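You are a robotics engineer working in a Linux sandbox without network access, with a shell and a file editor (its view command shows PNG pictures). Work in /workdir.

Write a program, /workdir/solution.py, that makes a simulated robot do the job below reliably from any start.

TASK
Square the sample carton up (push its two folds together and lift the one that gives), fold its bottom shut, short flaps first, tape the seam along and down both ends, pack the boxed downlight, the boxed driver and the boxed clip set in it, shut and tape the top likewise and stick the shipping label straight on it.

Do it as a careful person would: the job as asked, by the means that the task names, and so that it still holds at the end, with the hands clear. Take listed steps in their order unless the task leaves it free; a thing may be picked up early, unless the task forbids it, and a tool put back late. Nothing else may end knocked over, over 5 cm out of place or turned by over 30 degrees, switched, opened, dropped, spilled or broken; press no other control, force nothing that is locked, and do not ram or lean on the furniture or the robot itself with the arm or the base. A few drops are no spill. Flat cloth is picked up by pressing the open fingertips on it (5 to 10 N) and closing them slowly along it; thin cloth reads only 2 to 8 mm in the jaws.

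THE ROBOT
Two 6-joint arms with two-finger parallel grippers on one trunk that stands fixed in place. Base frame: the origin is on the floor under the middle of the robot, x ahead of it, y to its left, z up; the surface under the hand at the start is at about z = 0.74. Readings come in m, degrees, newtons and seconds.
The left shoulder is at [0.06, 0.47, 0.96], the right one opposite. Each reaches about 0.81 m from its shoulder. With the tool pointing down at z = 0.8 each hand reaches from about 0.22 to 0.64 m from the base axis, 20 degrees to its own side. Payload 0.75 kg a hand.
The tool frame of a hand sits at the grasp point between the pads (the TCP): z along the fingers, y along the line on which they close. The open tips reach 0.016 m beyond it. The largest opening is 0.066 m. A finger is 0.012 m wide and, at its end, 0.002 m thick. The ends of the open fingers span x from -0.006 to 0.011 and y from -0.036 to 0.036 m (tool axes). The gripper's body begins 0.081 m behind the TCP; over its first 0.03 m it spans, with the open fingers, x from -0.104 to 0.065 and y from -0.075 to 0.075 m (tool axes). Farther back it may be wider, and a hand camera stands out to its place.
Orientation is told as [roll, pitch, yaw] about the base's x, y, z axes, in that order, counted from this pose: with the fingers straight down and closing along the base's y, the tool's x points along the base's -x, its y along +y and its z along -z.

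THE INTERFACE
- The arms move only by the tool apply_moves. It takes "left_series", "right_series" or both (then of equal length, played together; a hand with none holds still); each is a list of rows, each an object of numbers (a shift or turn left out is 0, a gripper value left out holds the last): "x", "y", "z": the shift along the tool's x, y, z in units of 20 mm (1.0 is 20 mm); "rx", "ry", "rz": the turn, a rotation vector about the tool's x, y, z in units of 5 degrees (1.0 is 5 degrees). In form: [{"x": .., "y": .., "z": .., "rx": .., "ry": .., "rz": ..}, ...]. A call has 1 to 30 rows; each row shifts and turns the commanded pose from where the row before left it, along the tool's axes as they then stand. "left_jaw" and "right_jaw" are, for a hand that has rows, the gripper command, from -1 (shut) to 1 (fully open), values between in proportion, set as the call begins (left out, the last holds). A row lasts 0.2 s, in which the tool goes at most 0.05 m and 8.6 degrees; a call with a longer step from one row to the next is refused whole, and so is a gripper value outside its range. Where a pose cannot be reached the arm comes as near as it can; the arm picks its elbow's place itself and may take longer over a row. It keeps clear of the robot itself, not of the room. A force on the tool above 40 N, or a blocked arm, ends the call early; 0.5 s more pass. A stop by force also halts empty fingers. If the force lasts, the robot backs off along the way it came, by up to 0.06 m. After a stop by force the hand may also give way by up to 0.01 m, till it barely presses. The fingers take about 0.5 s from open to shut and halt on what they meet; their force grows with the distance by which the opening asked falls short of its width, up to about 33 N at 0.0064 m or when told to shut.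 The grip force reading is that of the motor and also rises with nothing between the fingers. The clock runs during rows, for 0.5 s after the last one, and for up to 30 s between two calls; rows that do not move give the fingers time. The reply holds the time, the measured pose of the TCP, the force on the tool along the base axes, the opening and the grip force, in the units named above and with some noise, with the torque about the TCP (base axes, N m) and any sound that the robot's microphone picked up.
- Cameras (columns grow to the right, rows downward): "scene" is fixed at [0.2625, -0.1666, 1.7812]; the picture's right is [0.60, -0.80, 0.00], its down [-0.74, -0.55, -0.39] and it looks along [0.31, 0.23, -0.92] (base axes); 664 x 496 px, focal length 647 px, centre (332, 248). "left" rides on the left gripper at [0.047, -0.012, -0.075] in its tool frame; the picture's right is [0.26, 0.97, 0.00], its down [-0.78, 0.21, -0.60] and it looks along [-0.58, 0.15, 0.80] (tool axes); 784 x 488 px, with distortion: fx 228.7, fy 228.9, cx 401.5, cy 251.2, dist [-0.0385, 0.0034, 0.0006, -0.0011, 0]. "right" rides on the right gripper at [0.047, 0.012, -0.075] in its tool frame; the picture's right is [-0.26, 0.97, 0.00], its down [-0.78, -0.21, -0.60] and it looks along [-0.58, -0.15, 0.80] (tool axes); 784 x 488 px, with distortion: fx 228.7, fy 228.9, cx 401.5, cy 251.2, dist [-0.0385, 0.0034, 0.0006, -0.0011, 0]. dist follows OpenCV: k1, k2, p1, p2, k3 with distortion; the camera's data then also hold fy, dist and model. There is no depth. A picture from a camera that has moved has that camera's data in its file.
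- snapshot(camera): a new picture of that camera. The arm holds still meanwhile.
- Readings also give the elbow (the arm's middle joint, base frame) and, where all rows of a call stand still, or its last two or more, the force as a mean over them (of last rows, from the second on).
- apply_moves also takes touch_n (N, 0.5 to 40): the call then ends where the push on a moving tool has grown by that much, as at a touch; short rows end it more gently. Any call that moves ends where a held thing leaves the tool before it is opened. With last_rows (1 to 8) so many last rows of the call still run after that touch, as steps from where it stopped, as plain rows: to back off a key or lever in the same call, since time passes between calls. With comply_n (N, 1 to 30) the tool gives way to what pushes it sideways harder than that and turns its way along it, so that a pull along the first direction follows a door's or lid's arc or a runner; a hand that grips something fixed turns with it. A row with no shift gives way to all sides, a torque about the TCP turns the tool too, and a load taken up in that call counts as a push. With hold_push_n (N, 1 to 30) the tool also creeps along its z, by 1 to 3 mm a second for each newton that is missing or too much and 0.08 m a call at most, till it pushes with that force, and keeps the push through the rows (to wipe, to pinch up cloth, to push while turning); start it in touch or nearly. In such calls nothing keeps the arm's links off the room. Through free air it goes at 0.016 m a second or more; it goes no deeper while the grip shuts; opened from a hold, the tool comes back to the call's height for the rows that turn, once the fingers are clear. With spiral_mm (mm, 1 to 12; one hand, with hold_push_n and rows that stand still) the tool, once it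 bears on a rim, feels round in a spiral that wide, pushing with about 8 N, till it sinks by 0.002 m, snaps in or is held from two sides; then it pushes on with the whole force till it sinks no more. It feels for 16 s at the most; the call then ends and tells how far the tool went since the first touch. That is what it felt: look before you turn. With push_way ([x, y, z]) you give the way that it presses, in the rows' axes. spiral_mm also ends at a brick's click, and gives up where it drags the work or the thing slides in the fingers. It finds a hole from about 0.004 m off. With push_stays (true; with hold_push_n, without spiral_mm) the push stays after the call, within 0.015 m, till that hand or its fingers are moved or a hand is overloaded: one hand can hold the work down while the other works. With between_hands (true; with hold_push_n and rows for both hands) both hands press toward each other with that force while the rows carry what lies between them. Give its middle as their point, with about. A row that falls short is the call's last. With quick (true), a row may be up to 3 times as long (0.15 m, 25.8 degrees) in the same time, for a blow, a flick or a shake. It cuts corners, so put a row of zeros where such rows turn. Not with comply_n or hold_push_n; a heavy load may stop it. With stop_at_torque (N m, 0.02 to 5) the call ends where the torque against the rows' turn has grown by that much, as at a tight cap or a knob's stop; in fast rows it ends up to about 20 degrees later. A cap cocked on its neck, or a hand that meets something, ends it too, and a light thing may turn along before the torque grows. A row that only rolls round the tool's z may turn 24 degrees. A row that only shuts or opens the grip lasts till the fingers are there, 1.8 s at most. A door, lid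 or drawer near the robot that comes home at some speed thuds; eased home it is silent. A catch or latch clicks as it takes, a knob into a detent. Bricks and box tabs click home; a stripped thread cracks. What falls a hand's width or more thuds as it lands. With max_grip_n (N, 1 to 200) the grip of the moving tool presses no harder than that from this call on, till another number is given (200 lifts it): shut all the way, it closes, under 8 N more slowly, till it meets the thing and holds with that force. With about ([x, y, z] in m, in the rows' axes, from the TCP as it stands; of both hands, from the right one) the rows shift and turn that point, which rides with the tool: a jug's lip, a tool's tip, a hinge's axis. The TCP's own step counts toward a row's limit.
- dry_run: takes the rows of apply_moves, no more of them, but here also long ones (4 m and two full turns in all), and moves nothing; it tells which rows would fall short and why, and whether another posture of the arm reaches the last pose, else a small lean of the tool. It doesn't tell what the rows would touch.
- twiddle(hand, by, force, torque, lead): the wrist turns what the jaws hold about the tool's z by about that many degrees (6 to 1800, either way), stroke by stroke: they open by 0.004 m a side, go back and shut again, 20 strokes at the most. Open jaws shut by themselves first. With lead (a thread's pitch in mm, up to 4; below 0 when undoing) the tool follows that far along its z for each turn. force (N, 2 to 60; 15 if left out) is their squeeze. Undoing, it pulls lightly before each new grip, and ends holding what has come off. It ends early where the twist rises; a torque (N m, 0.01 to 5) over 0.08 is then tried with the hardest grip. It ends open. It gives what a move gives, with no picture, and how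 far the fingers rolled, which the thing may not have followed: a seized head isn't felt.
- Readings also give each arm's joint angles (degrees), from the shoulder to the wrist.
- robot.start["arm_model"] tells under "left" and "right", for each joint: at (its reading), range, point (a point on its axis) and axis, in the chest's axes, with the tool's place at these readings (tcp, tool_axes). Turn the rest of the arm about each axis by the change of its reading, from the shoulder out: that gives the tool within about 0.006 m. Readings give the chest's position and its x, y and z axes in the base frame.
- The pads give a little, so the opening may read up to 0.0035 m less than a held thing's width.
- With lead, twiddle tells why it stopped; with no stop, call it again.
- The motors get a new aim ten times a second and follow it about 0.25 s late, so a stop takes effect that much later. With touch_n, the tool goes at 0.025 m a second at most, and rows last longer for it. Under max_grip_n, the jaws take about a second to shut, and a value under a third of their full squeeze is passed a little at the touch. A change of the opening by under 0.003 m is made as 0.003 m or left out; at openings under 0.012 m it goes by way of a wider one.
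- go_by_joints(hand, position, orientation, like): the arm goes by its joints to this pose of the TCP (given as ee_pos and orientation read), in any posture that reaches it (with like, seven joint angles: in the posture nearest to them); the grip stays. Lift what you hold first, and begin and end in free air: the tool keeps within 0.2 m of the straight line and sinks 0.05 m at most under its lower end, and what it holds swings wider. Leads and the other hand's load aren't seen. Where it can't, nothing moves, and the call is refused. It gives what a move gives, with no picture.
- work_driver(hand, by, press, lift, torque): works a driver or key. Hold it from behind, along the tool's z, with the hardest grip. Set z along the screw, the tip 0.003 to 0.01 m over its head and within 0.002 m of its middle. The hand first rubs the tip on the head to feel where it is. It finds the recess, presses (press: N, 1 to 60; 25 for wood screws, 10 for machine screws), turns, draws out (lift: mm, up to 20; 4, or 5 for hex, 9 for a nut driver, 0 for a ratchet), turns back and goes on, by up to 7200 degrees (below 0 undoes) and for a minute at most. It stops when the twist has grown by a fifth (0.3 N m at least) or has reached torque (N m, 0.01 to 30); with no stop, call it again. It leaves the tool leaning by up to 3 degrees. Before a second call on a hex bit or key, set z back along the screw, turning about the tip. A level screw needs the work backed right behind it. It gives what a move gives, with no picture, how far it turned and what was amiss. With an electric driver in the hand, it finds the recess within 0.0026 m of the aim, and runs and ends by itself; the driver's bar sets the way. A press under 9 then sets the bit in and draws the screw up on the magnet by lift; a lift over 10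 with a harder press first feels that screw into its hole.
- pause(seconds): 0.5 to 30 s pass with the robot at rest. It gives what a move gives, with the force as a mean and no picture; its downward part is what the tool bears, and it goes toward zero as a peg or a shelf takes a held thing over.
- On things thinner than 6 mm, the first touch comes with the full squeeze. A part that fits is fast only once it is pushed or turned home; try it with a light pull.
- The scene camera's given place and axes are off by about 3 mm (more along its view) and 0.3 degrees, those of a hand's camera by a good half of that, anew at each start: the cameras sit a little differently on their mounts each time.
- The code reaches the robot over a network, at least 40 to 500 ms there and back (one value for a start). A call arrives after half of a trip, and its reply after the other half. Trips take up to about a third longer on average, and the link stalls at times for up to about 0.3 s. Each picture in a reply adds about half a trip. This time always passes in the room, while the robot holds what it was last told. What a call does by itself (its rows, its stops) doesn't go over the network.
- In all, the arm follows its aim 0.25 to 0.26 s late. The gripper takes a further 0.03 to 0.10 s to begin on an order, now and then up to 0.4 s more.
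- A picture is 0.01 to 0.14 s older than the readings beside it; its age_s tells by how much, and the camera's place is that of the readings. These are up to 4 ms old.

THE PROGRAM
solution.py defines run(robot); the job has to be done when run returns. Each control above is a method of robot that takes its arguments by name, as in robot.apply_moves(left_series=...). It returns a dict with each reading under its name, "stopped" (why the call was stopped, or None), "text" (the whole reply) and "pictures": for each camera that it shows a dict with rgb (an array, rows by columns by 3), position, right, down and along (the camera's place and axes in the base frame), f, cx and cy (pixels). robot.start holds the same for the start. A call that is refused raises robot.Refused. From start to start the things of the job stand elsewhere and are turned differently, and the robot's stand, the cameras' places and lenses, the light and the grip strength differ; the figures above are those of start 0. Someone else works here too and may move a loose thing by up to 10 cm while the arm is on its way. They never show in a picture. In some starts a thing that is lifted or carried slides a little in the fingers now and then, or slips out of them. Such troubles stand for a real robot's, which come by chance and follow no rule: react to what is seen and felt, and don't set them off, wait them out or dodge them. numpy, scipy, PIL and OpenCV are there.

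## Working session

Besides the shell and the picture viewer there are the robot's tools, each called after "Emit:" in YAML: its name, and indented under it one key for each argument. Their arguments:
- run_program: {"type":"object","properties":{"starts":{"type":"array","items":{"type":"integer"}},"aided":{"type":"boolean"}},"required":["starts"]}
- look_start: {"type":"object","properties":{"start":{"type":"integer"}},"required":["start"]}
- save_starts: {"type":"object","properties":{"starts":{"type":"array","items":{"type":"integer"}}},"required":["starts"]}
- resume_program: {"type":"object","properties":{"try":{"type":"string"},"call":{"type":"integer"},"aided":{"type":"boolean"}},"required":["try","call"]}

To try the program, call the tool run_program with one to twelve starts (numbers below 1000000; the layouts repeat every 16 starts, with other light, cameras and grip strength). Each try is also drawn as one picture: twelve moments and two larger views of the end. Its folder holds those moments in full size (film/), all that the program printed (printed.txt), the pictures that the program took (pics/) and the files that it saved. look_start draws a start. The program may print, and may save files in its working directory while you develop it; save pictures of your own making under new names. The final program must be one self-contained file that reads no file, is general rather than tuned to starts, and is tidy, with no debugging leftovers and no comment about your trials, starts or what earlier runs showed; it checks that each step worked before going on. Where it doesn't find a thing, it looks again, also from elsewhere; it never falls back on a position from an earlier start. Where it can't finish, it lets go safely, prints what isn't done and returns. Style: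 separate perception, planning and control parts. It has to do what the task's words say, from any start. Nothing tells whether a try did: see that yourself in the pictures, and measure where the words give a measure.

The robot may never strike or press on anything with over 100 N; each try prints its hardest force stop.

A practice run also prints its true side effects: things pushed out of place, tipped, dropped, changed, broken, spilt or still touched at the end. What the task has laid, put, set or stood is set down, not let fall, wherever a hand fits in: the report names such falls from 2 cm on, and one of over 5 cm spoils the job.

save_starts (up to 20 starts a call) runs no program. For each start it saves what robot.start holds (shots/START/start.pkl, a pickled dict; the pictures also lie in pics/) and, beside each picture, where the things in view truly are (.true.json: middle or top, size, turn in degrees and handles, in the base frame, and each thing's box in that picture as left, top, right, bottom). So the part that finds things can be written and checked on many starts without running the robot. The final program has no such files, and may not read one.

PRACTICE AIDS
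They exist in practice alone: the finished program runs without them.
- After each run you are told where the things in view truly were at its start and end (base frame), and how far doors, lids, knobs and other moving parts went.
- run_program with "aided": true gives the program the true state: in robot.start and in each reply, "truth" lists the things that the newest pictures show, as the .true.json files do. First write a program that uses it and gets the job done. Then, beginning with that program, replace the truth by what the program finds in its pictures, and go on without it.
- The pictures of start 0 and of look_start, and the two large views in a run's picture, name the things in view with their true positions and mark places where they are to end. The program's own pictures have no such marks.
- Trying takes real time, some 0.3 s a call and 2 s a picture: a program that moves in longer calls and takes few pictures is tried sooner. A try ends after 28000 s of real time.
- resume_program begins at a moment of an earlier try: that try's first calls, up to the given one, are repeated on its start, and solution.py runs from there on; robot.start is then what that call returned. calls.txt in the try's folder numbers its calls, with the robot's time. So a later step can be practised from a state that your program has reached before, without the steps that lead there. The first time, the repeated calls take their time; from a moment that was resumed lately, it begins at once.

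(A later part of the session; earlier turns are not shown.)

```bash
cd /workdir; cat dev/t_hang4.py; sed -n '1,/^def fit_outline/p' dev/src/30_perception.py; grep -n "def hanging" -A14 dev/src/20_shapes.py; grep -n "^GUN\|^ROLL\|^HUB\|^TAPE" dev/src/20_shapes.py; cat /tmp/b.py
```

```text
"""sequential variants of the held-gun fit against full truth, relative to the carton"""
from off import *
import re,multiprocessing as mp
from t_hang2 import fit_sway,K
def looks(d):
    r=Run(d); idx={m['call']:i for i,m in enumerate(r.meta)}; E=None; lift=None
    for l in open(d+'/log.txt'):
        m=re.search(r'C seen .* est \[(.*?)\] yaw (\S+) .*true \[(.*?)\] yaw (\S+)',l)
        if m: E=standing(*np.array(m[1].split(),float)/1e3,float(m[2]))
        m=re.match(r'(\d+)/\d+\s+lift (\S+) (\S+)',l)
        if m: lift=GunLift(None,float(m[2]),float(m[3]),0).hang
        m=re.match(r'(\d+)/\d+\s+(in hand|pressed) \[([^\]]*)\]',l)
        if not m: continue
        c=int(m[1]); a,b=r.view(idx[c]-1),r.view(idx[c]); T=[t for t in b.meta['truth'] if 'gun' in t['name']] or [t for t in a.meta['truth'] if 'gun' in t['name']]
        if not T or a.arms['right'][1]<0.012: continue
        ideal=r.cal.true_tcp('right',a.arms['right'][0])@GUN_GRIP.inverse(); n=np.array(m[3].split(),float)/K
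        o,R,_=b.meta['cp']; th=b.meta['ang'].get('th',2); mid=o+R@np.array([0,-0.085*cos(th),0.00175+0.085*sin(th)]); F=standing(*mid,E.yaw+wrap(bearing(R[:,1])-E.yaw,180))
        G0=ideal@hanging(n); p=E.local(G0.at(ROLLER)); t=T[0]; cc=np.array(t['centre']); dd=unit(np.array(t['handles'][0])-cc)
        def miss(w):
            A=spin(w)@G0.axes
            return np.r_[np.degrees(unit(A@[-0.094,-0.017,0])-dd)/0.3,wrap(bearing(A[:,0])-t['yaw'])*np.hypot(*A[:2,0])/max(0.05,0.35*np.hypot(*A[:2,0])),(np.degrees(np.arccos(A[2,2]))-t['tilt'])/0.35,w/15]
        true=Frame(cc,spin(least_squares(miss,np.zeros(3)).x)@G0.axes)
        phase='other' if abs(p[1])>0.04 else ('P' if m[2]=='pressed' else '')+('top0' if p[0]<0 and p[2]>LID else 'top1' if p[2]>LID and p[0]<0.11 else 'far' if p[0]<0 else 'near')
        a.clear[:]=1
        yield c,phase,a,b,ideal,n,lift,E@F.inverse()@true,E
        lift=None
COL=[GLOSSY_RED,HUB,HUB,TAPE]
def refined(a,b,ideal,guess,spread,reaches):
    return fit_outline([a,b],COL,lambda v:[p.placed(ideal@hanging(v)) for p in (GUN_HANDLE,*GUN_HUBS,GUN_TAPE)],guess,spread,reaches)
class Fixed:
    def __init__(s,spread,first=False): s.spread=np.array(spread); s.first=first
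    def __call__(s,a,b,ideal,n,lift,pressed):
        if lift is not None: s.h=lift.copy(); s.h[1]=n[1]*s.first
        g=s.h.copy(); g[5]=n[5]; o=n.copy(); o[1:4]=s.h[1:4]
        f=max((refined(a,b,ideal,x,s.spread,(30,16,8,7)) for x in (g,o)),key=lambda f:f.merit)
        if not pressed: s.h=f.numbers.copy(); s.h[1]=g[1]
        return ideal@hanging(f.numbers),f
VARS={'y0':Fixed([0.005,0.0001,0.003,4,6,5]),'y1':Fixed([0.005,0.0001,0.003,4,6,5],True),'tight':Fixed([0.003,0.0002,0.0005,0.7,3,3])}
def one(d):
    out=[]
    for c,phase,a,b,ideal,n,lift,true,E in looks(d):
        res={}
        for name in ['now']+list(VARS):
            G,f=(ideal@hanging(n),None) if name=='now' else VARS[name](a,b,ideal,n,lift,phase[0]=='P')
            res[name]=((true.at(ROLLER)-G.at(ROLLER))@E.axes*1000,f)
        h=ideal.inverse()@true; w=rotvec(h.axes)
        out.append((os.path.basename(d),c,phase,res,np.r_[(h.origin-GUN_GRIP.origin)@h.axes+GUN_GRIP.origin,w]*K,n*K))
    return out
def main():
    from t_hang2 import report
    R=sum(mp.Pool(2).map(one,sorted(d for p in sys.argv[1:] for d in glob.glob('/workdir/runs/%s*'%p)),1),[])
    pickle.dump(R,open('/tmp/hang.pkl','wb')); report(R)
if __name__=='__main__': main()


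# ======================================================================================
# Perception: pictures, colours and outlines
# ======================================================================================

@dataclass(frozen=True)
class Colour:
    """A colour as log(R/G) and log(G/B), counted from the table's, which cancels light and cast."""
    chroma: tuple
    stray: float
    strongest: float = 3.5
    dimmest: float = 0.28
    on_dark: bool = False
    stickers: bool = False


CARD = Colour((0.16, 0.19), 0.06)
WHITE = Colour((-0.033, -0.072), 0.045, strongest=2.8, dimmest=0.45)
PAPER = Colour((-0.045, -0.10), 0.05, strongest=2.0, dimmest=0.8, on_dark=True)
BLUE = Colour((-0.42, -0.5), 0.14, dimmest=0.15, stickers=True)
YELLOW = Colour((0.12, 1.05), 0.17, stickers=True)
RED = Colour((0.7, -0.03), 0.13, dimmest=0.2)
HUB = replace(RED, on_dark=True)
GLOSSY_RED = Colour((0.15, -0.12), 0.3, strongest=9.0, dimmest=0.22, on_dark=True)
TAPE = Colour((0.36, 0.46), 0.1, dimmest=0.2)

# The top view of the table, on which pictures are laid out.
CELL = 0.004
PLAN_X, PLAN_Y = np.arange(0.12, 0.88, CELL), np.arange(-0.66, 0.58, CELL)
GRID = np.dstack(np.meshgrid(PLAN_X, PLAN_Y, indexing="ij"))


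class View:
    """One picture, with its colours, the place of its camera, and each arm's joints and opening."""

    def __init__(self, camera, picture, arms):
        self.camera, self.arms = camera, arms
        axes = Rotation.from_matrix(np.column_stack([picture[k] for k in ("right", "down", "along")])).as_matrix()
        self.given = self.frame = Frame(picture["position"], axes)
        self.focal = np.array([picture["f"], picture.get("fy", picture["f"])])
        self.centre = np.array([picture["cx"], picture["cy"]]) - 0.5
        self.distortion = np.array(picture.get("dist", [0.0] * 5), float)
        soft = cv2.GaussianBlur(np.asarray(picture["rgb"], np.float32)[..., :3], (0, 0), 0.7) + 4
        self.light, self.chroma = soft.mean(2), -np.diff(np.log(soft), axis=2)
        self.tint, self.level, self.bias = np.zeros(2), 160.0, 0.0
        self.clear = np.ones(self.light.shape, np.uint8)
        self.rgb = np.asarray(picture["rgb"])[..., :3]  #dev

    def project(self, points, frame=None):
        p = (frame or self.frame).local(np.atleast_2d(points))
        x, y = (p[:, :2] / np.maximum(p[:, 2:], 0.4 * np.linalg.norm(p, axis=1)[:, None])).T
        k1, k2, p1, p2, k3 = self.distortion
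        r = x * x + y * y
        s = 1 + r * (k1 + r * (k2 + r * k3))
        bent = [x * s + 2 * p1 * x * y + p2 * (r + 2 * x * x), y * s + p1 * (r + 2 * y * y) + 2 * p2 * x * y]
        return np.column_stack(bent) * self.focal + self.centre

    def rays(self, pixels):
        straight = cv2.undistortPoints(((pixels - self.centre) / self.focal)[:, None], np.eye(3), self.distortion)
        return np.insert(straight[:, 0], 2, 1.0, axis=1) @ self.frame.axes.T

    def sees(self, points, border=3):
        p, at = self.frame.local(np.atleast_2d(points)), self.project(points)
        inside = (at > border) & (at < np.array(self.light.shape[::-1]) - 1 - border)
        return (p[:, 2] > 0.42 * np.linalg.norm(p, axis=1)) & inside.all(1)

    def covered(self, solids):
        """The pixels that these solids cover."""
        image = np.zeros(self.light.shape, np.uint8)
        for part in solids.blocks():
            skin = Solids([part]).skin(0.03)
            ahead = self.frame.local(skin)[:, 2] > 0.003
            if ahead.sum() >= 3:
                cv2.fillConvexPoly(image, cv2.convexHull(np.rint(self.project(skin[ahead])).astype(np.int32)), 1)
        return image

    def blind_to(self, solids):
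        """This view without the pixels on and close to these solids."""
        view = copy.copy(self)
        view.clear = self.clear * (1 - cv2.dilate(self.covered(solids), np.ones((5, 5), np.uint8)))
        return view

    def shows(self, point):
        return bool(self.sees(point)[0] and self.clear[tuple(self.project(point)[0, ::-1].astype(int))])

    def plan(self, image, height):
        """The image laid out on the table's top view at a height; zero where it shows nothing."""
        points = np.insert(GRID, 2, height, axis=2).reshape(-1, 3)
        at = np.where(self.sees(points)[:, None], self.project(points), -9).astype(np.float32)
        return cv2.remap(image.astype(np.float32), at.reshape(len(PLAN_X), -1, 2), None, cv2.INTER_LINEAR)

    def guess_tint(self):
        """The table's colour, found as the one that stands beside the carton's in the picture."""
        light, chroma = self.plan(self.light, TABLE), self.plan(self.chroma, TABLE)
        chroma = chroma[light > 70]
        bins = np.arange(-0.205, 0.6, 0.01)
        counts = cv2.GaussianBlur(np.histogram2d(*chroma.T, bins=[bins, bins])[0], (0, 0), 1.5)
        da, db = (round(c / 0.01) for c in CARD.chroma)
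        both = counts[:-da, :-db] * counts[da:, db:]
        tint = bins[list(np.unravel_index(both.argmax(), both.shape))] + 0.005
        card = chroma[(np.abs(chroma - tint - CARD.chroma) < 0.05).all(1)]
        return np.median(card, 0) - CARD.chroma if len(card) > 300 else np.full(2, np.nan)

    def set_tint(self, tint):
        self.tint = tint
        table = self.light[self.bare_table()]
        if len(table) > 2000:
            self.level = float(np.percentile(table, 60))

    def bare_table(self):
        return (np.abs(self.chroma - self.tint) < [0.045, 0.055]).all(2) & (self.light > 75)

    def layer(self, colour):
        """For each pixel, how much it has of the colour, and how sure that is: the robot is dark."""
        a, b = np.moveaxis(self.chroma - self.tint.astype(np.float32), 2, 0)
        ca, cb = colour.chroma
        size = math.hypot(ca, cb)
        along, across = (ca * a + cb * b) / size ** 2, (cb * a - ca * b) / size
        light = self.light / self.level
        share = (np.clip(along, 0, 1) * np.clip(2 - np.abs(across) / colour.stray / (0.7 + 0.3 * np.abs(along)), 0, 1)
                 * np.clip(2 * (colour.strongest - along) + 1, 0, 1) * np.clip((light - colour.dimmest) / 0.1 + 1, 0, 1))
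        if colour.stickers:
            around = cv2.morphologyEx((share > 0.6).astype(np.uint8), cv2.MORPH_CLOSE, np.ones((3, 3), np.uint8))
            outlines = cv2.findContours(around, cv2.RETR_EXTERNAL, cv2.CHAIN_APPROX_SIMPLE)[0]
            around = cv2.drawContours(around, [cv2.convexHull(outline) for outline in outlines], -1, 1, -1)
            share = np.maximum(share, cv2.erode(around, np.ones((3, 3), np.uint8)))
        sure = np.maximum(np.clip((light - max(colour.dimmest, 0.42)) / 0.1 + 0.5, 0, 1), share > 0.8)
        return share, self.clear * (np.ones_like(sure) if colour.on_dark else sure)


class Edges:
    """Where a colour really ends in a view, near samples of the outline that some solids would have."""
    FLANK = 4

    def __init__(self, view, layer, solids, reach, screen=None):
        eye, focal = view.frame.origin, view.focal[0]
        which, local, outward = solids.outline(eye, 6 / focal, 1.5 / focal)
        rays = solids.points(which, local) - eye
        keep = view.sees(eye + rays)
        if screen is not None:
            keep &= screen.hits(eye, rays) > 0.995
        which, local, outward, rays = which[keep], local[keep], outward[keep], rays[keep]
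        at = view.project(eye + rays)
        normal = (view.project(eye + rays + 1e-4 * np.cross(outward, rays)) - at)[:, ::-1] * [1, -1]
        normal *= np.sign(((view.project(eye + rays + 1e-4 * outward) - at) * normal).sum(1))[:, None]
        normal /= np.linalg.norm(normal, axis=1)[:, None] + 1e-12
        found, good, plain = self.scan(layer, at, normal, reach)
        self.view, self.expected = view, int((plain | good).sum())
        self.which, self.local, self.normal = which[good], local[good], normal[good]
        self.found = (at + found[:, None] * normal)[good]

    def scan(self, layer, at, normal, reach):
        """Along each normal: how far out the step lies, whether it is one, and whether one could show."""
        w = self.FLANK
        steps = np.arange(-reach - w, reach + w + 1)
        line = (at[:, None] + steps[None, :, None] * normal[:, None])[..., ::-1].transpose(2, 0, 1)
        share, sure = (map_coordinates(image, line, order=1) for image in layer)
        total = np.cumsum(np.pad((2 * share - 1) * sure, ((0, 0), (1, 0))), 1)
        mid = np.arange(w, len(steps) - w)
        score = (total[:, mid] - total[:, mid - w] - total[:, mid + w + 1] + total[:, mid + 1]) / (2 * w)
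        best = np.argmax(score - 0.15 * np.abs(steps[mid]) / reach, 1)
        rows, window = np.arange(len(best))[:, None], mid[best][:, None] + np.arange(-w, w + 1)
        step = share[rows, window]
        high, low = step[:, :2].mean(1)[:, None], step[:, -2:].mean(1)[:, None]
        width = np.clip((step[:, 1:-1] - low) / np.maximum(high - low, 0.1), -0.2, 1.2).sum(1)
        good = (score[rows[:, 0], best] > 0.5) & (sure[rows, window].min(1) > 0.3)
        return steps[mid[best]] - w + 0.5 + width, good, sure[:, reach:reach + 2 * w + 1].min(1) > 0.5

    def agreeing(self, solids, pixels, metres):
        """How many of the edges found lie this near to the outline of the solids."""
        far = np.linalg.norm(solids.points(self.which, self.local) - self.view.frame.origin, axis=1)
        return int((np.abs(self.misses(solids)) < np.maximum(pixels, metres * self.view.focal[0] / far)).sum())

    def misses(self, solids, frame=None):
        """By how many pixels the outline of the solids lies outside the edges found."""
        at = self.view.project(solids.points(self.which, self.local), frame)
        return ((at - self.found) * self.normal).sum(1) - self.view.bias


def robust_fit(misses, numbers, prior, spread, noise):
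    """The numbers near the prior that make most misses small, and how uncertain each of them stays."""
    for _ in range(2):
        miss = misses(numbers)
        slope = np.column_stack([(misses(numbers + 1e-3 * step) - miss) / 1e-3 for step in np.diag(spread)])
        change = np.zeros(len(numbers))
        for widen in (4, 3, 2, 1.5, 1, 1, 1):
            weight = 0.3 / ((widen * noise) ** 2 + (miss + slope @ change) ** 2)
            normal = slope.T @ (weight[:, None] * slope) + np.eye(len(numbers))
            change = np.linalg.solve(normal, (prior - numbers) / spread - slope.T @ (weight * miss))
        numbers = numbers + change * spread
    return numbers, np.sqrt(np.diag(np.linalg.inv(normal))) * spread


@dataclass
class Fit:
    """A fitted shape: its numbers, their uncertainty, and how much of its outline the pictures bear out."""
    numbers: np.ndarray
    doubt: np.ndarray
    matched: int
    expected: int

    @property
    def share(self):
        return self.matched / max(self.expected, 1)

    @property
    def merit(self):
        return self.matched - 0.5 * (self.expected - self.matched)


def fit_outline(views, colours, shape, prior, spread, reaches=(12, 6, 4), screen=None, slack=0.0):
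204:def hanging(slip):
205-    """The gun against where it would be if ideally held, after a shift along its axes and a turn about the grip."""
206-    return Frame(GUN_GRIP.origin, spin(slip[3:])) @ Frame(slip[:3] - GUN_GRIP.origin)
207-
208-
209-def lying_gun(x, y, yaw, over=False):
210-    return Frame([x, y, TABLE + GUN_HALF_WIDTH], turn(Z, yaw) @ turn(X, 180 * over))
211-
212-
213-# The label about its middle, x pointing along it toward its feeder.
214-THIRD, LABEL_HALF = 0.038, np.array([0.057, 0.038, 0.0002])
215-LABEL = Solids([block(-LABEL_HALF, LABEL_HALF)])
216-FEEDER_HEIGHT = 0.075
217-FEEDER = Solids([block([-0.034, -0.06, -FEEDER_HEIGHT], [0.086, 0.06, 0.0])])
218-
191:GUN_HALF_WIDTH = 0.029
192:GUN_GRIP = Frame([-0.05, -0.0162, -0.008], turn(Z, 180) @ DOWN)
193:ROLLER, ROLLER_RADIUS = np.array([0.1425, -0.0515, 0.0]), 0.011
194:ROLL, ROLL_RADIUS, HUB_RADIUS, TAPE_HALF = (0.0365, 0.0102), 0.053, 0.036, 0.025
195:GUN_HANDLE = Solids([block([-0.152, -0.0264, -0.0147], [-0.024, -0.006, 0.0147])])
196:GUN_HUBS = [Solids(disc(*ROLL, HUB_RADIUS, z - 0.0005, z + 0.0005, 12)) for z in (TAPE_HALF, -TAPE_HALF)]
197:GUN_ROLL = Solids(disc(*ROLL, ROLL_RADIUS, -TAPE_HALF, TAPE_HALF, 12))
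198:GUN_TAPE = GUN_ROLL + Solids(disc(*ROLLER[:2], ROLLER_RADIUS, -TAPE_HALF, TAPE_HALF, 4) + [
200:GUN_BULK = GUN_HANDLE + GUN_ROLL + Solids([block([-0.03, -0.03, -0.029], [0.09, 0.01, 0.025]),
from off import *
R=pickle.load(open('/tmp/hang.pkl','rb')); V=sys.argv[1]; lim=float(sys.argv[2])
for x in R:
    e,f=x[3][V]
    if x[2]!='other' and (abs(e[1]+3)>lim or abs(e[0])>lim+2 or abs(e[2])>lim+2): print(x[0][4:],x[1],x[2],'true',x[4].round().astype(int),'now',x[5].round().astype(int),'new',(f.numbers*np.r_[[1e3]*3,[1]*3,[1e3]*3,[1]*3]).round().astype(int),'%.2f'%f.share,x[3]['now'][0].round().astype(int),e.round().astype(int))
```

```bash
cd /workdir; cat dev/src/50_control.py; cat dev/off.py; cat dev/harness.py
```

```text
# ======================================================================================
# Control
# ======================================================================================

ROW_TIME, MOST_ROWS, FAST = 0.2, 30, 0.24


class Arm:
    """One arm: where it truly is, where it is meant to be, and the command that gets it there.

    The joints are springs with friction. A command therefore lies beyond the aim by what they give
    under the arm's weight, the load and the force to exert, plus a trim learnt in free air.
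    """
    STIFFNESS = np.array([88.0, 250.0, 245.0, 58.0, 100.0, 35.0])
    STICTION = np.array([0.23, 0.49, 0.43, 0.11, 0.09, 0.22])
    SAG_AT_WRIST = np.array([0.0, 1.45, 1.25, 0.0, 0.0, 0.0])
    SAG_AT_TCP = np.array([0.0, 0.65, 0.8, 2.4, 1.6, 0.0])

    def __init__(self, hand, calibration, reply):
        self.hand, self.calibration = hand, calibration
        self.trim, self.heading = np.zeros(6), np.zeros(6)
        self.note(reply)
        self.give_up_aim()
        self.unload()

    def unload(self):
        self.tool, self.load, self.weight, self.weight_centre = FINGERTIP, None, 0.0, ZERO

    def note(self, reply):
        """Takes in the readings. The pose is read more finely than the joints, and so refines them."""
        axes = Rotation.from_euler("xyz", reply[self.hand + "_orientation"], degrees=True).as_matrix() @ DOWN
        self.reading = Frame(reply[self.hand + "_ee_pos"], axes)
        joints = np.delete(reply[self.hand + "_joint angles"], 2)
        posture = Posture(self.hand, joints)
        miss = posture.tcp.offset_to(self.reading)
        scale = np.array([1e4] * 3 + [math.degrees(20)] * 3)
        slope = posture.jacobian(posture.tcp.origin) * scale[:, None] * math.radians(1)
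        miss = np.r_[miss[:3], np.radians(miss[3:])] * scale
        self.joints = joints + np.linalg.solve(slope.T @ slope + np.eye(6) / 0.05 ** 2, slope.T @ miss)
        self.opening = reply[self.hand + "_opening"]
        self.force = np.array(reply[self.hand + "_wrist_force"])
        self.torque = np.array(reply[self.hand + "_ft_torque"])

    def give_up_aim(self):
        self.command, self.planned, self.push, self.twist = self.reading, self.joints, ZERO, ZERO

    @property
    def parked(self):
        return norm(self.planned - PARKED) < 5

    @property
    def tcp(self):
        return self.calibration.true_tcp(self.hand, self.joints)

    @property
    def pose(self):
        return self.tcp @ self.tool

    @property
    def aim(self):
        return (self.calibration.true_tcp(self.hand, self.planned) @ self.tool).pushing(self.push, self.twist)

    def course(self, frames, start=None, margin=1.0):
        """The joint readings at which the tool stands in each of some closely spaced frames."""
        offsets, foot, _ = self.calibration.of_arm(self.hand)
        tcps = [(frame @ self.tool.inverse()).shifted(-foot) for frame in frames]
        start = self.planned if start is None else start
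        return [joints - offsets for joints in trace(self.hand, start + offsets, tcps, margin)]

    def spare(self, frames, start=None):
        """The least that the joints keep from their stops, and the wrist from straight, along a path."""
        try:
            path = ([self.aim] if start is None else []) + list(frames)
            course = self.course(densify([path], 0.03)[0], start, -30)
        except OutOfReach:
            return -math.inf
        bend = np.sign((self.planned if start is None else start)[4])
        offsets = self.calibration.of_arm(self.hand)[0]
        return min(min(joint_margin(joints), joint_margin(joints + offsets), bend * joints[4]) for joints in course)

    def can_follow(self, frames, margin=4.0):
        return self.spare(frames) >= margin

    def can_hurry(self, way, then=()):
        """Whether the tool can go a way fast with no sudden swing of a joint, and then follow a path."""
        try:
            course = self.course(densify([[self.aim] + way], FAST * ROW_TIME)[0])
        except OutOfReach:
            return False
        return np.abs(np.diff([self.planned] + course, axis=0)).max() < 35 and self.can_follow(way + list(then))

    def postures(self, frame):
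        """The joint readings that put the tool in a frame: with the wrist bent as usual, and flipped."""
        offsets, foot, _ = self.calibration.of_arm(self.hand)
        return [joints - offsets for joints in joint_solutions(self.hand, (frame @ self.tool.inverse()).shifted(-foot))]

    def best_spare(self, frames):
        return max((self.spare(frames[:1] + frames, joints) for joints in self.postures(frames[0])), default=-math.inf)

    def posture_for(self, frames):
        """The joint readings at the first frame from which the arm follows the rest with most to spare."""
        path = list(frames[:1]) + list(frames)
        options = [(self.spare(path, joints), joints) for joints in self.postures(path[0])]
        spare, joints = max(options, key=lambda option: option[0], default=(0.0, None))
        DEV.log("   postures", options) if spare < 1 else None  #dev
        if spare < 1:
            raise OutOfReach(f"no posture of the {self.hand} arm suits the path from {np.round(path[0].origin, 2)}")
        return joints

    def springs(self, joints, push, twist):
        """By how much the joints give under the load and while the tool exerts a force and a torque."""
        posture = Posture(self.hand, joints + self.calibration.of_arm(self.hand)[0])
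        torque = posture.jacobian((posture.tcp @ self.tool).origin).T @ np.r_[push, twist]
        torque += self.weight * posture.jacobian(posture.tcp.at(self.weight_centre))[2]
        return (np.degrees(torque / self.STIFFNESS) + self.SAG_AT_WRIST * posture.jacobian(posture.wrist)[2]
                + self.SAG_AT_TCP * posture.jacobian(posture.tcp.origin)[2])

    def lead(self, joints, push=ZERO, twist=ZERO):
        """Makes these joints the aim, and gives the joints to command for it."""
        sprung = joints + self.springs(joints, push, twist)
        step = sprung - self.planned - self.springs(self.planned, self.push, self.twist)
        self.heading = np.where(np.abs(step) > 0.02, np.sign(step), self.heading)
        self.planned, self.push, self.twist = joints, push, twist
        led = sprung + self.STICTION * self.heading + self.trim
        self.led = np.clip(led, *JOINT_RANGES.T)  #dev
        return np.clip(led, *JOINT_RANGES.T)

    def correct(self):
        """Trims away what the arm now misses its aim by. For free air only."""
        miss = self.planned - self.joints
        self.trim = np.clip(self.trim + 0.9 * miss, -2.0, 2.0)
        self.heading = np.where(np.abs(miss) > 0.03, np.sign(miss), self.heading)

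    def row(self, command):
        change = Frame().offset_to(self.command.inverse() @ command)
        self.command = command
        return dict(zip(("x", "y", "z", "rx", "ry", "rz"), map(float, change / ([0.02] * 3 + [5.0] * 3))))


class Rig:
    """Both arms and the cameras. All moves are given as true frames of the hands' tools."""

    def __init__(self, robot):
        self.robot, self.calibration = robot, Calibration()
        self.arms = {hand: Arm(hand, self.calibration, robot.start) for hand in HANDS}
        self.left, self.right = self.arms.values()
        self.heard, self.at_rest = [], True

    def call(self, name, **arguments):
        try:
            reply = getattr(self.robot, name)(**arguments)
        except self.robot.Refused as refusal:
            raise OutOfReach(str(refusal)) from refusal
        for arm in self.arms.values():
            arm.note(reply)
        self.at_rest = name == "pause"
        if reply.get("heard"):
            self.heard.append(str(reply["heard"]))
        return reply

    def times_heard(self, sound):
        return sum(heard.count(sound) for heard in self.heard)

    def look(self, camera):
        if not self.at_rest:
            self.wait(0.9)
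        picture = self.robot.snapshot(camera=camera)["pictures"][camera]
        view = View(camera, picture, {hand: (arm.joints, arm.opening) for hand, arm in self.arms.items()})
        DEV.saw(self, view)  #dev
        return self.calibration.correct(view)

    def look_around(self, *hands):
        """Views from the scene camera, from the parked hands and from the named ones."""
        return [self.look(camera) for camera in ("scene",) + HANDS
                if camera not in HANDS or camera in hands or self.arms[camera].parked]

    def wait(self, seconds):
        while seconds > 0:
            self.call("pause", seconds=min(seconds, 30))
            seconds -= 30

    def move(self, speed=0.15, settle=False, jaws=None, **paths):
        """Takes each named hand's tool through its frames, the hands in step. Jaws are given as openings."""
        arms = [self.arms[hand] for hand in paths]
        dense = densify([[arm.aim] + list(paths[arm.hand]) for arm in arms], speed * ROW_TIME)
        courses = [arm.course(frames) for arm, frames in zip(arms, dense)]
        commands = [[Posture(arm.hand, arm.lead(joints, frame.push, frame.twist)).tcp for joints, frame in zip(course, frames)]
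                    for arm, course, frames in zip(arms, courses, dense)]
        self.play(arms, [rest + rest[-1:] * (3 if settle else 1) for rest in commands], jaws or {})
        DEV.moved(self, arms, settle)  #dev
        if settle:
            self.settle(*paths)

    def play(self, arms, commands, jaws):
        """Sends commanded poses as rows. It goes on where only something has slid off a hand that carries nothing."""
        while commands[0]:
            commands, done = densify([[arm.command] + rest for arm, rest in zip(arms, commands)], 0.048, 8.2), MOST_ROWS
            series = {arm.hand + "_series": [arm.row(command) for command in rest[:done]] for arm, rest in zip(arms, commands)}
            series.update({hand + "_jaw": 2 * opening / WIDEST - 1 for hand, opening in jaws.items()})
            stop = self.call("apply_moves", **series)["stopped"]
            slid = stop and re.search(r"row (\d+) \((\w+) hand\): the held thing left", stop)
            if slid and self.arms[slid[2]] in arms and not self.arms[slid[2]].load:
                done = int(slid[1]) - 1
                self.take_up(arms)
            else:
                self.check(stop, arms)
            commands = [rest[done:] for rest in commands]

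    def take_up(self, moving):
        """A stop drops the commands of both arms. One that stood pressing on something does so again."""
        for arm in self.arms.values():
            dropped, arm.command = arm.command, arm.reading
            if arm not in moving and arm.push.any():
                self.call("apply_moves", **{arm.hand + "_series": [
                    arm.row(command) for command in densify([[arm.reading, dropped, dropped]], 0.01)[0]]})

    def check(self, stop, moving):
        if stop:
            self.take_up(moving)
            for arm in moving:
                arm.give_up_aim()
            raise Trouble(f"a move was stopped: {stop}")

    def settle(self, *hands):
        """Brings hands that stand in free air onto their aims."""
        for most in (0.025, 0.012, 0.012):
            misses = {arm: arm.pose.offset_to(arm.aim) for arm in map(self.arms.get, hands)}
            off = [arm for arm, miss in misses.items() if norm(miss[:3]) > 0.001 or norm(miss[3:]) > 1]
            for arm in off:
                DEV.log("   SETTLE", arm.hand, most, misses[arm][:3] * 1000, arm.force) if norm(misses[arm][:3]) > 0.5 * most else None  #dev
                if norm(misses[arm][:3]) > most:
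                    arm.trim = np.zeros(6)
                    raise Trouble(f"the {arm.hand} hand is held up by something")
                arm.correct()
            if off:
                self.move(**{arm.hand: [arm.aim] * 3 for arm in off})

    def press(self, way, **aims):
        """Brings tools up against surfaces with their aims' forces; gives how much farther that way each one lay.
        The force rises at the last, so that friction in the joints does not eat it up if the surface gives."""
        farther = dict.fromkeys(aims, 0.0)
        for _ in range(2):
            self.move(**{hand: [aim.shifted(farther[hand] * way).pushing(aim.push - ease * way) for ease in (2, 0, 0)]
                         for hand, aim in aims.items()}, speed=0.02)
            farther = {hand: (self.arms[hand].pose.origin - aim.origin) @ way for hand, aim in aims.items()}
        return farther

    def swing(self, hand, joints):
        """Takes an arm to these joint readings by its joints, which may bend the wrist the other way.
        Where the robot finds no way there, it goes in stages."""
        try:
            self.go_by_joints(self.arms[hand], joints)
        except OutOfReach:
            for stage in np.linspace(self.arms[hand].joints, joints, 4)[1:]:
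                self.go_by_joints(self.arms[hand], stage)

    def go_by_joints(self, arm, joints):
        arm.trim = np.zeros(6)
        led = arm.lead(np.array(joints, float))
        command = Posture(arm.hand, led).tcp
        orientation = Rotation.from_matrix(command.axes @ DOWN).as_euler("xyz", degrees=True)
        try:
            reply = self.call("go_by_joints", hand=arm.hand, position=command.origin.tolist(),
                              orientation=orientation.tolist(), like=np.insert(led, 2, 0.0).tolist())
        except OutOfReach:
            arm.planned = arm.joints
            raise
        arm.command = command
        self.check(reply["stopped"], [arm])

    def grip(self, hand, opening):
        """Sets the jaws and waits for them."""
        self.call("apply_moves", **{hand + "_series": [{}] * 4, hand + "_jaw": 2 * opening / WIDEST - 1})
"""offline helpers: load the views of a run"""
import sys; sys.path.insert(0,'/workdir/dev')
from prog import *
import prog,pickle,glob,json,time,cmodel,os
from PIL import Image
np.set_printoptions(suppress=True,linewidth=220,precision=1)
def rundir(r): return r if r.startswith('/') else '/workdir/runs/'+r if os.path.isdir('/workdir/runs/'+r) else sorted(glob.glob('/workdir/runs/%s*'%r))[-1]
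class Run:
    def __init__(s,r):
        s.dir=rundir(r); d=pickle.load(open(s.dir+'/dev.pkl','rb')); s.job,s.meta,s.moves=d['job'],d['views'],d['moves']; s.cal=s.job.rig.calibration; s.asks=d.get('asks')
        s.files=[f for f in sorted(glob.glob(s.dir+'/pics/*.png'),key=lambda f:int(os.path.basename(f).split('_')[0])) if not os.path.basename(f).startswith('000')][-len(s.meta):]
    def view(s,i,correct=True):
        m=s.meta[i]; f=s.files[i]; pic=json.load(open(f[:-4]+'.json')); pic['rgb']=np.array(Image.open(f)); assert m['camera'] in f
        v=View(m['camera'],pic,m['arms']); v.meta=m; v.call=m['call']; v.age=pic.get('age_s')
        s.cal.correct(v)
        return v
    def at(s,call): return s.view([m['call'] for m in s.meta].index(call))
    def truth(s,upto=None):
        out={}
        for m in s.meta[:upto]: out.update({t['name']:t for t in m['truth'] or []})
        return out
def draw(view,*solids,scale=1,im=None):
    im=cv2.resize(view.rgb.astype('u1'),None,fx=scale,fy=scale,interpolation=cv2.INTER_CUBIC) if im is None else im
    for S,c in zip(solids,[(0,0,255),(0,255,0),(255,0,255),(0,255,255),(255,255,0),(255,0,0)]*3):
        which,local,_=S.outline(view.frame.origin,3/view.focal[0],1.5/view.focal[0]); P=S.points(which,local)
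        if len(P):
            for u in view.project(P[view.sees(P)]): cv2.circle(im,(int((u[0]+.5)*scale),int((u[1]+.5)*scale)),1 if scale>1 else 0,c,-1)
    return im
def crop(view,im,point,w,h,scale=1):
    u=(view.project(point)[0]*scale).astype(int); im=np.pad(im,((h,h),(w,w),(0,0))); u=np.clip(u,0,np.array(im.shape[1::-1])-2*np.array([w,h]))+[w,h]
    return im[u[1]-h//2:u[1]+h//2,u[0]-w//2:u[0]+w//2]
def sheet(ims,cols,name='m'):
    h=max(i.shape[0] for i in ims); w=max(i.shape[1] for i in ims); ims=[np.pad(i,((0,h-i.shape[0]),(0,w-i.shape[1]),(0,0))) for i in ims]
    ims+=[ims[0]*0]*(-len(ims)%cols)
    Image.fromarray(np.vstack([np.hstack(ims[i:i+cols]) for i in range(0,len(ims),cols)])).save('/workdir/pics/%s.png'%name)
"""Development harness: logs, truth, and job state at step boundaries (for resume_program)."""
import sys,os,pickle,glob,time,traceback,builtins
sys.path.insert(0,'/workdir/dev')
import numpy as np, prog, cmodel
from prog import *
np.set_printoptions(suppress=True,linewidth=220,precision=1)
class Robot:
    def __init__(s,robot,dev): s._r,s._d=robot,dev; s.start=robot.start; s.Refused=robot.Refused
    def __getattr__(s,n):
        f=getattr(s._r,n); d=s._d
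        def call(**k):
            d.calls+=1
            try: r=f(**k)
            except s.Refused as e: d.log('REFUSED',n,str(e)[:300]); raise
            d.last=r
            if 'time_s' in r: d.time=r['time_s']
            if r.get('truth') and r.get('pictures'): d.merge(r['truth'])
            if r.get('heard'): d.log('HEARD',str(r['heard']).replace('a rip','R')[:160])
            if r.get('stopped'): d.log('STOPPED',r['stopped'][:300])
            odd=[l for l in r['text'].split('\n') if not any(w in l.split(':')[0] for w in ('time_s','ee_pos','orientation','force','torque','opening','joint','elbow','chest','heard','stopped'))]
            if odd and n!='snapshot': d.log('TEXT',n,' | '.join(odd)[:400])
            return r
        return call
class Dev:
    def __init__(s): s.calls=0; s.time=0; s.ang={}; s.known={}; s.cp=None; s.views=[]; s.moves=[]; s.asks=[]; s.gauge=np.zeros(3)
    def log(s,*a):
        with open('log.txt','a') as f: builtins.print('%d/%.0f'%(s.calls,s.time),*a,file=f)
    def merge(s,truth):
        old=s.known.get('sample carton'); s.known.update({t['name']:t for t in truth}); cp=cmodel.cpose(truth,s.ang); new=s.known.get('sample carton')
        if cp is None and s.cp and old and new is not old: cp=(np.array(new['centre']),turn(Z,new.get('yaw',0)-old.get('yaw',0))@s.cp[1],-1)
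        s.cp=cp or s.cp
    def saw(s,rig,view):
        s.views.append(dict(call=s.calls,camera=view.camera,truth=s.last.get('truth'),ang=dict(s.ang),cp=s.cp,arms={h:(a.joints,a.opening) for h,a in rig.arms.items()}))
        view.call=s.calls
        if view.camera in HANDS: a=rig.arms[view.camera]; s.moves.append((a.hand,a.led,a.joints,a.heading,a.planned,norm(a.push)+norm(a.twist)+a.weight,-s.calls,np.r_[a.force,a.torque]))
    def moved(s,rig,arms,settle):
        for a in arms:
            if a.load and abs(a.opening-getattr(a,'was',a.opening))>0.005: s.log('   OPENING',a.hand,a.load,'%.1f -> %.1f'%(a.was*1000,a.opening*1000))
            a.was=a.opening if a.load else 0; a.load or a.__dict__.pop('was')
        for a in arms: s.moves.append((a.hand,a.led,a.joints,a.heading,a.planned,norm(a.push)+norm(a.twist)+a.weight,s.calls,np.r_[a.force,a.torque]))
    def true_carton(s):
        """middle, axes (length, width, toward top)"""
        o,R,_=s.cp; th=s.ang.get('th',2); return o+R@np.array([0,-0.085*cos(th),0.00175+0.085*sin(th)]),np.column_stack([R[:,1],R[:,2],R[:,0]])
    def carton(s,job,tag):
        c=getattr(job,'carton',None); t=''
        if c is not None: t='est %s yaw %.1f th %.0f up %s'%((c.frame.origin*1000).round().astype(int),c.frame.yaw%180,c.corner,c.upper.round().astype(int))
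        if s.cp:
            m,A=s.true_carton(); t+=' | true %s yaw %.1f top %s %s'%((m*1000).round().astype(int),bearing(A[:,0])%180,(A[:,2]*100).round().astype(int),' '.join('%s=%.0f'%kv for kv in sorted(s.ang.items()) if abs(kv[1])>1.5))
        s.log('C',tag,t)
    def peek(s,job,tag,*keys,cam='scene',hands=True):
        """an extra picture, only to log the truth"""
        job.rig.look(cam); s.carton(job,tag) if not keys else s.things(tag,*keys)
        if hands: s.hands(job)
    def hands(s,job,tag=''):
        s.log('   ',tag,*['%s %s miss %s F %s op %.0f q %s |'%(h[0],(a.pose.origin*1000).round().astype(int),(a.aim.offset_to(a.pose)*[1e3,1e3,1e3,1,1,1]).round().astype(int),a.force.round().astype(int),a.opening*1000,a.joints.round().astype(int)) for h,a in job.rig.arms.items() if norm(a.planned-PARKED)>5])
    def springs(s,a):
        P=Posture(a.hand,a.joints); t=-P.jacobian(P.tcp.origin).T@np.r_[a.force,a.torque]; d=a.led-a.joints-a.springs(a.joints,ZERO,ZERO)
        s.log('   K',a.hand[0],'F',a.force,'tau',t,'dq',d,'K',(t/np.radians(d)).round())
    def gun(s,job,tag,cams=('scene',)):
        """true roller and true in-hand turn against what the program believes, in the carton's frame"""
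        for c in cams: job.rig.look(c)
        a=job.right; t=s.known['red tape gun']; G=a.pose@Frame(-ROLLER); c=np.array(t['centre']); d=unit(np.array(t['handles'][0])-c); w=np.degrees(cross(unit(G.axes@[-0.094,-0.017,0]),d))
        R=spin(w)@G.axes; m,A=s.true_carton(); F=standing(*m,job.carton.frame.yaw+wrap(bearing(A[:,0])-job.carton.frame.yaw,180)); E=job.carton.frame
        s.log('G',tag,'true',(1000*(F.local(c+R@ROLLER)-LID*Z)).round().astype(int),'est',(1000*(E.local(a.pose.origin)-LID*Z)).round().astype(int),'aim',(1000*(E.local(a.aim.origin)-LID*Z)).round().astype(int),'turn',w@G.axes,'F',(a.force@E.axes).round().astype(int),'tw %.2f op %.1f'%(a.torque@a.tcp.axes[:,2],a.opening*1000),'box',(m*1000).round().astype(int),'%.0f'%F.yaw,'q',a.joints.round().astype(int))
    def things(s,tag,*keys):
        s.log('T',tag,*['%s %s yaw %s tilt %s'%(n,(np.array(t.get('centre',t.get('top')))*1000).round().astype(int),t.get('yaw'),t.get('tilt')) for n,t in s.known.items() if any(k in n for k in keys)])
    def guessed(s,job,guesses): s.asks.append((s.calls,list(guesses),job.scene.obstacles()))
    def here(s,job,name): s.mark(job,s.index,name)
    def trouble(s,job):
        e=sys.exc_info()[1]; s.log('TROUBLE',type(e).__name__,str(e)[:200],' '.join('%s:%d'%(f.name,f.lineno) for f in traceback.extract_tb(e.__traceback__)[1:6])); s.hands(job)
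    def key(s,r): return np.r_[r['time_s'],r['left_ee_pos'],r['right_ee_pos']]
    def mark(s,job,index,name):
        job.rig.call('pause',seconds=0.5); robot=job.rig.robot; job.rig.robot=None
        pickle.dump((job,index,{k:v for k,v in s.__dict__.items() if k not in('last','views','moves','asks')}),open('/workdir/dev/state/%s.pkl'%'_'.join('%.4f'%v for v in s.key(s.last)),'wb'))
        job.rig.robot=robot; s.log('=== MARK before',name)
    def resume(s,start):
        best=None
        for f in sorted(glob.glob('/workdir/dev/state/*.pkl'),key=os.path.getmtime):
            d=np.abs(np.array([float(v) for v in os.path.basename(f)[:-4].split('_')])-s.key(start)); e=d[0]/1.0+d[1:].max()/0.002
            if d[0]<5 and (best is None or e<=best[0]+0.02): best=(e,f)
        job,index,d=pickle.load(open(best[1],'rb')); s.__dict__.update(d); s.log('RESUMED %.2f'%best[0]); return job,index
def run(robot,until=None,extra=None,skip=False,tries=3,steps=99):
    dev=prog.DEV=Dev(); t0=time.time(); wrapped=Robot(robot,dev)
    if robot.start.get('truth'): dev.merge(robot.start['truth'])
    if robot.start['time_s']>0: job,index=dev.resume(robot.start); job.rig.robot=wrapped; job.__dict__.setdefault('gun_start',job.gun_home or job.scene.gun)
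    else: job,index=Job(wrapped),0
    first=index
    try:
        while not skip and index<min(first+steps,len(job.steps())):
            words,step=job.steps()[index]; dev.index=index
            if until and until in words: break
            job.persist(step,tries=tries); index+=1
            dev.mark(job,index,job.steps()[index][0] if index<len(job.steps()) else 'end')
        if extra: extra(job,dev,lambda name:dev.mark(job,index,name))
    except Exception: dev.log('EXC',traceback.format_exc().splitlines()[-1])
    job.rig.robot=None
    pickle.dump(dict(job=job,views=dev.views,moves=dev.moves,asks=dev.asks),open('dev.pkl','wb'))
    dev.log('END real %.0f s cpu %.0f s'%(time.time()-t0,time.process_time()))
```

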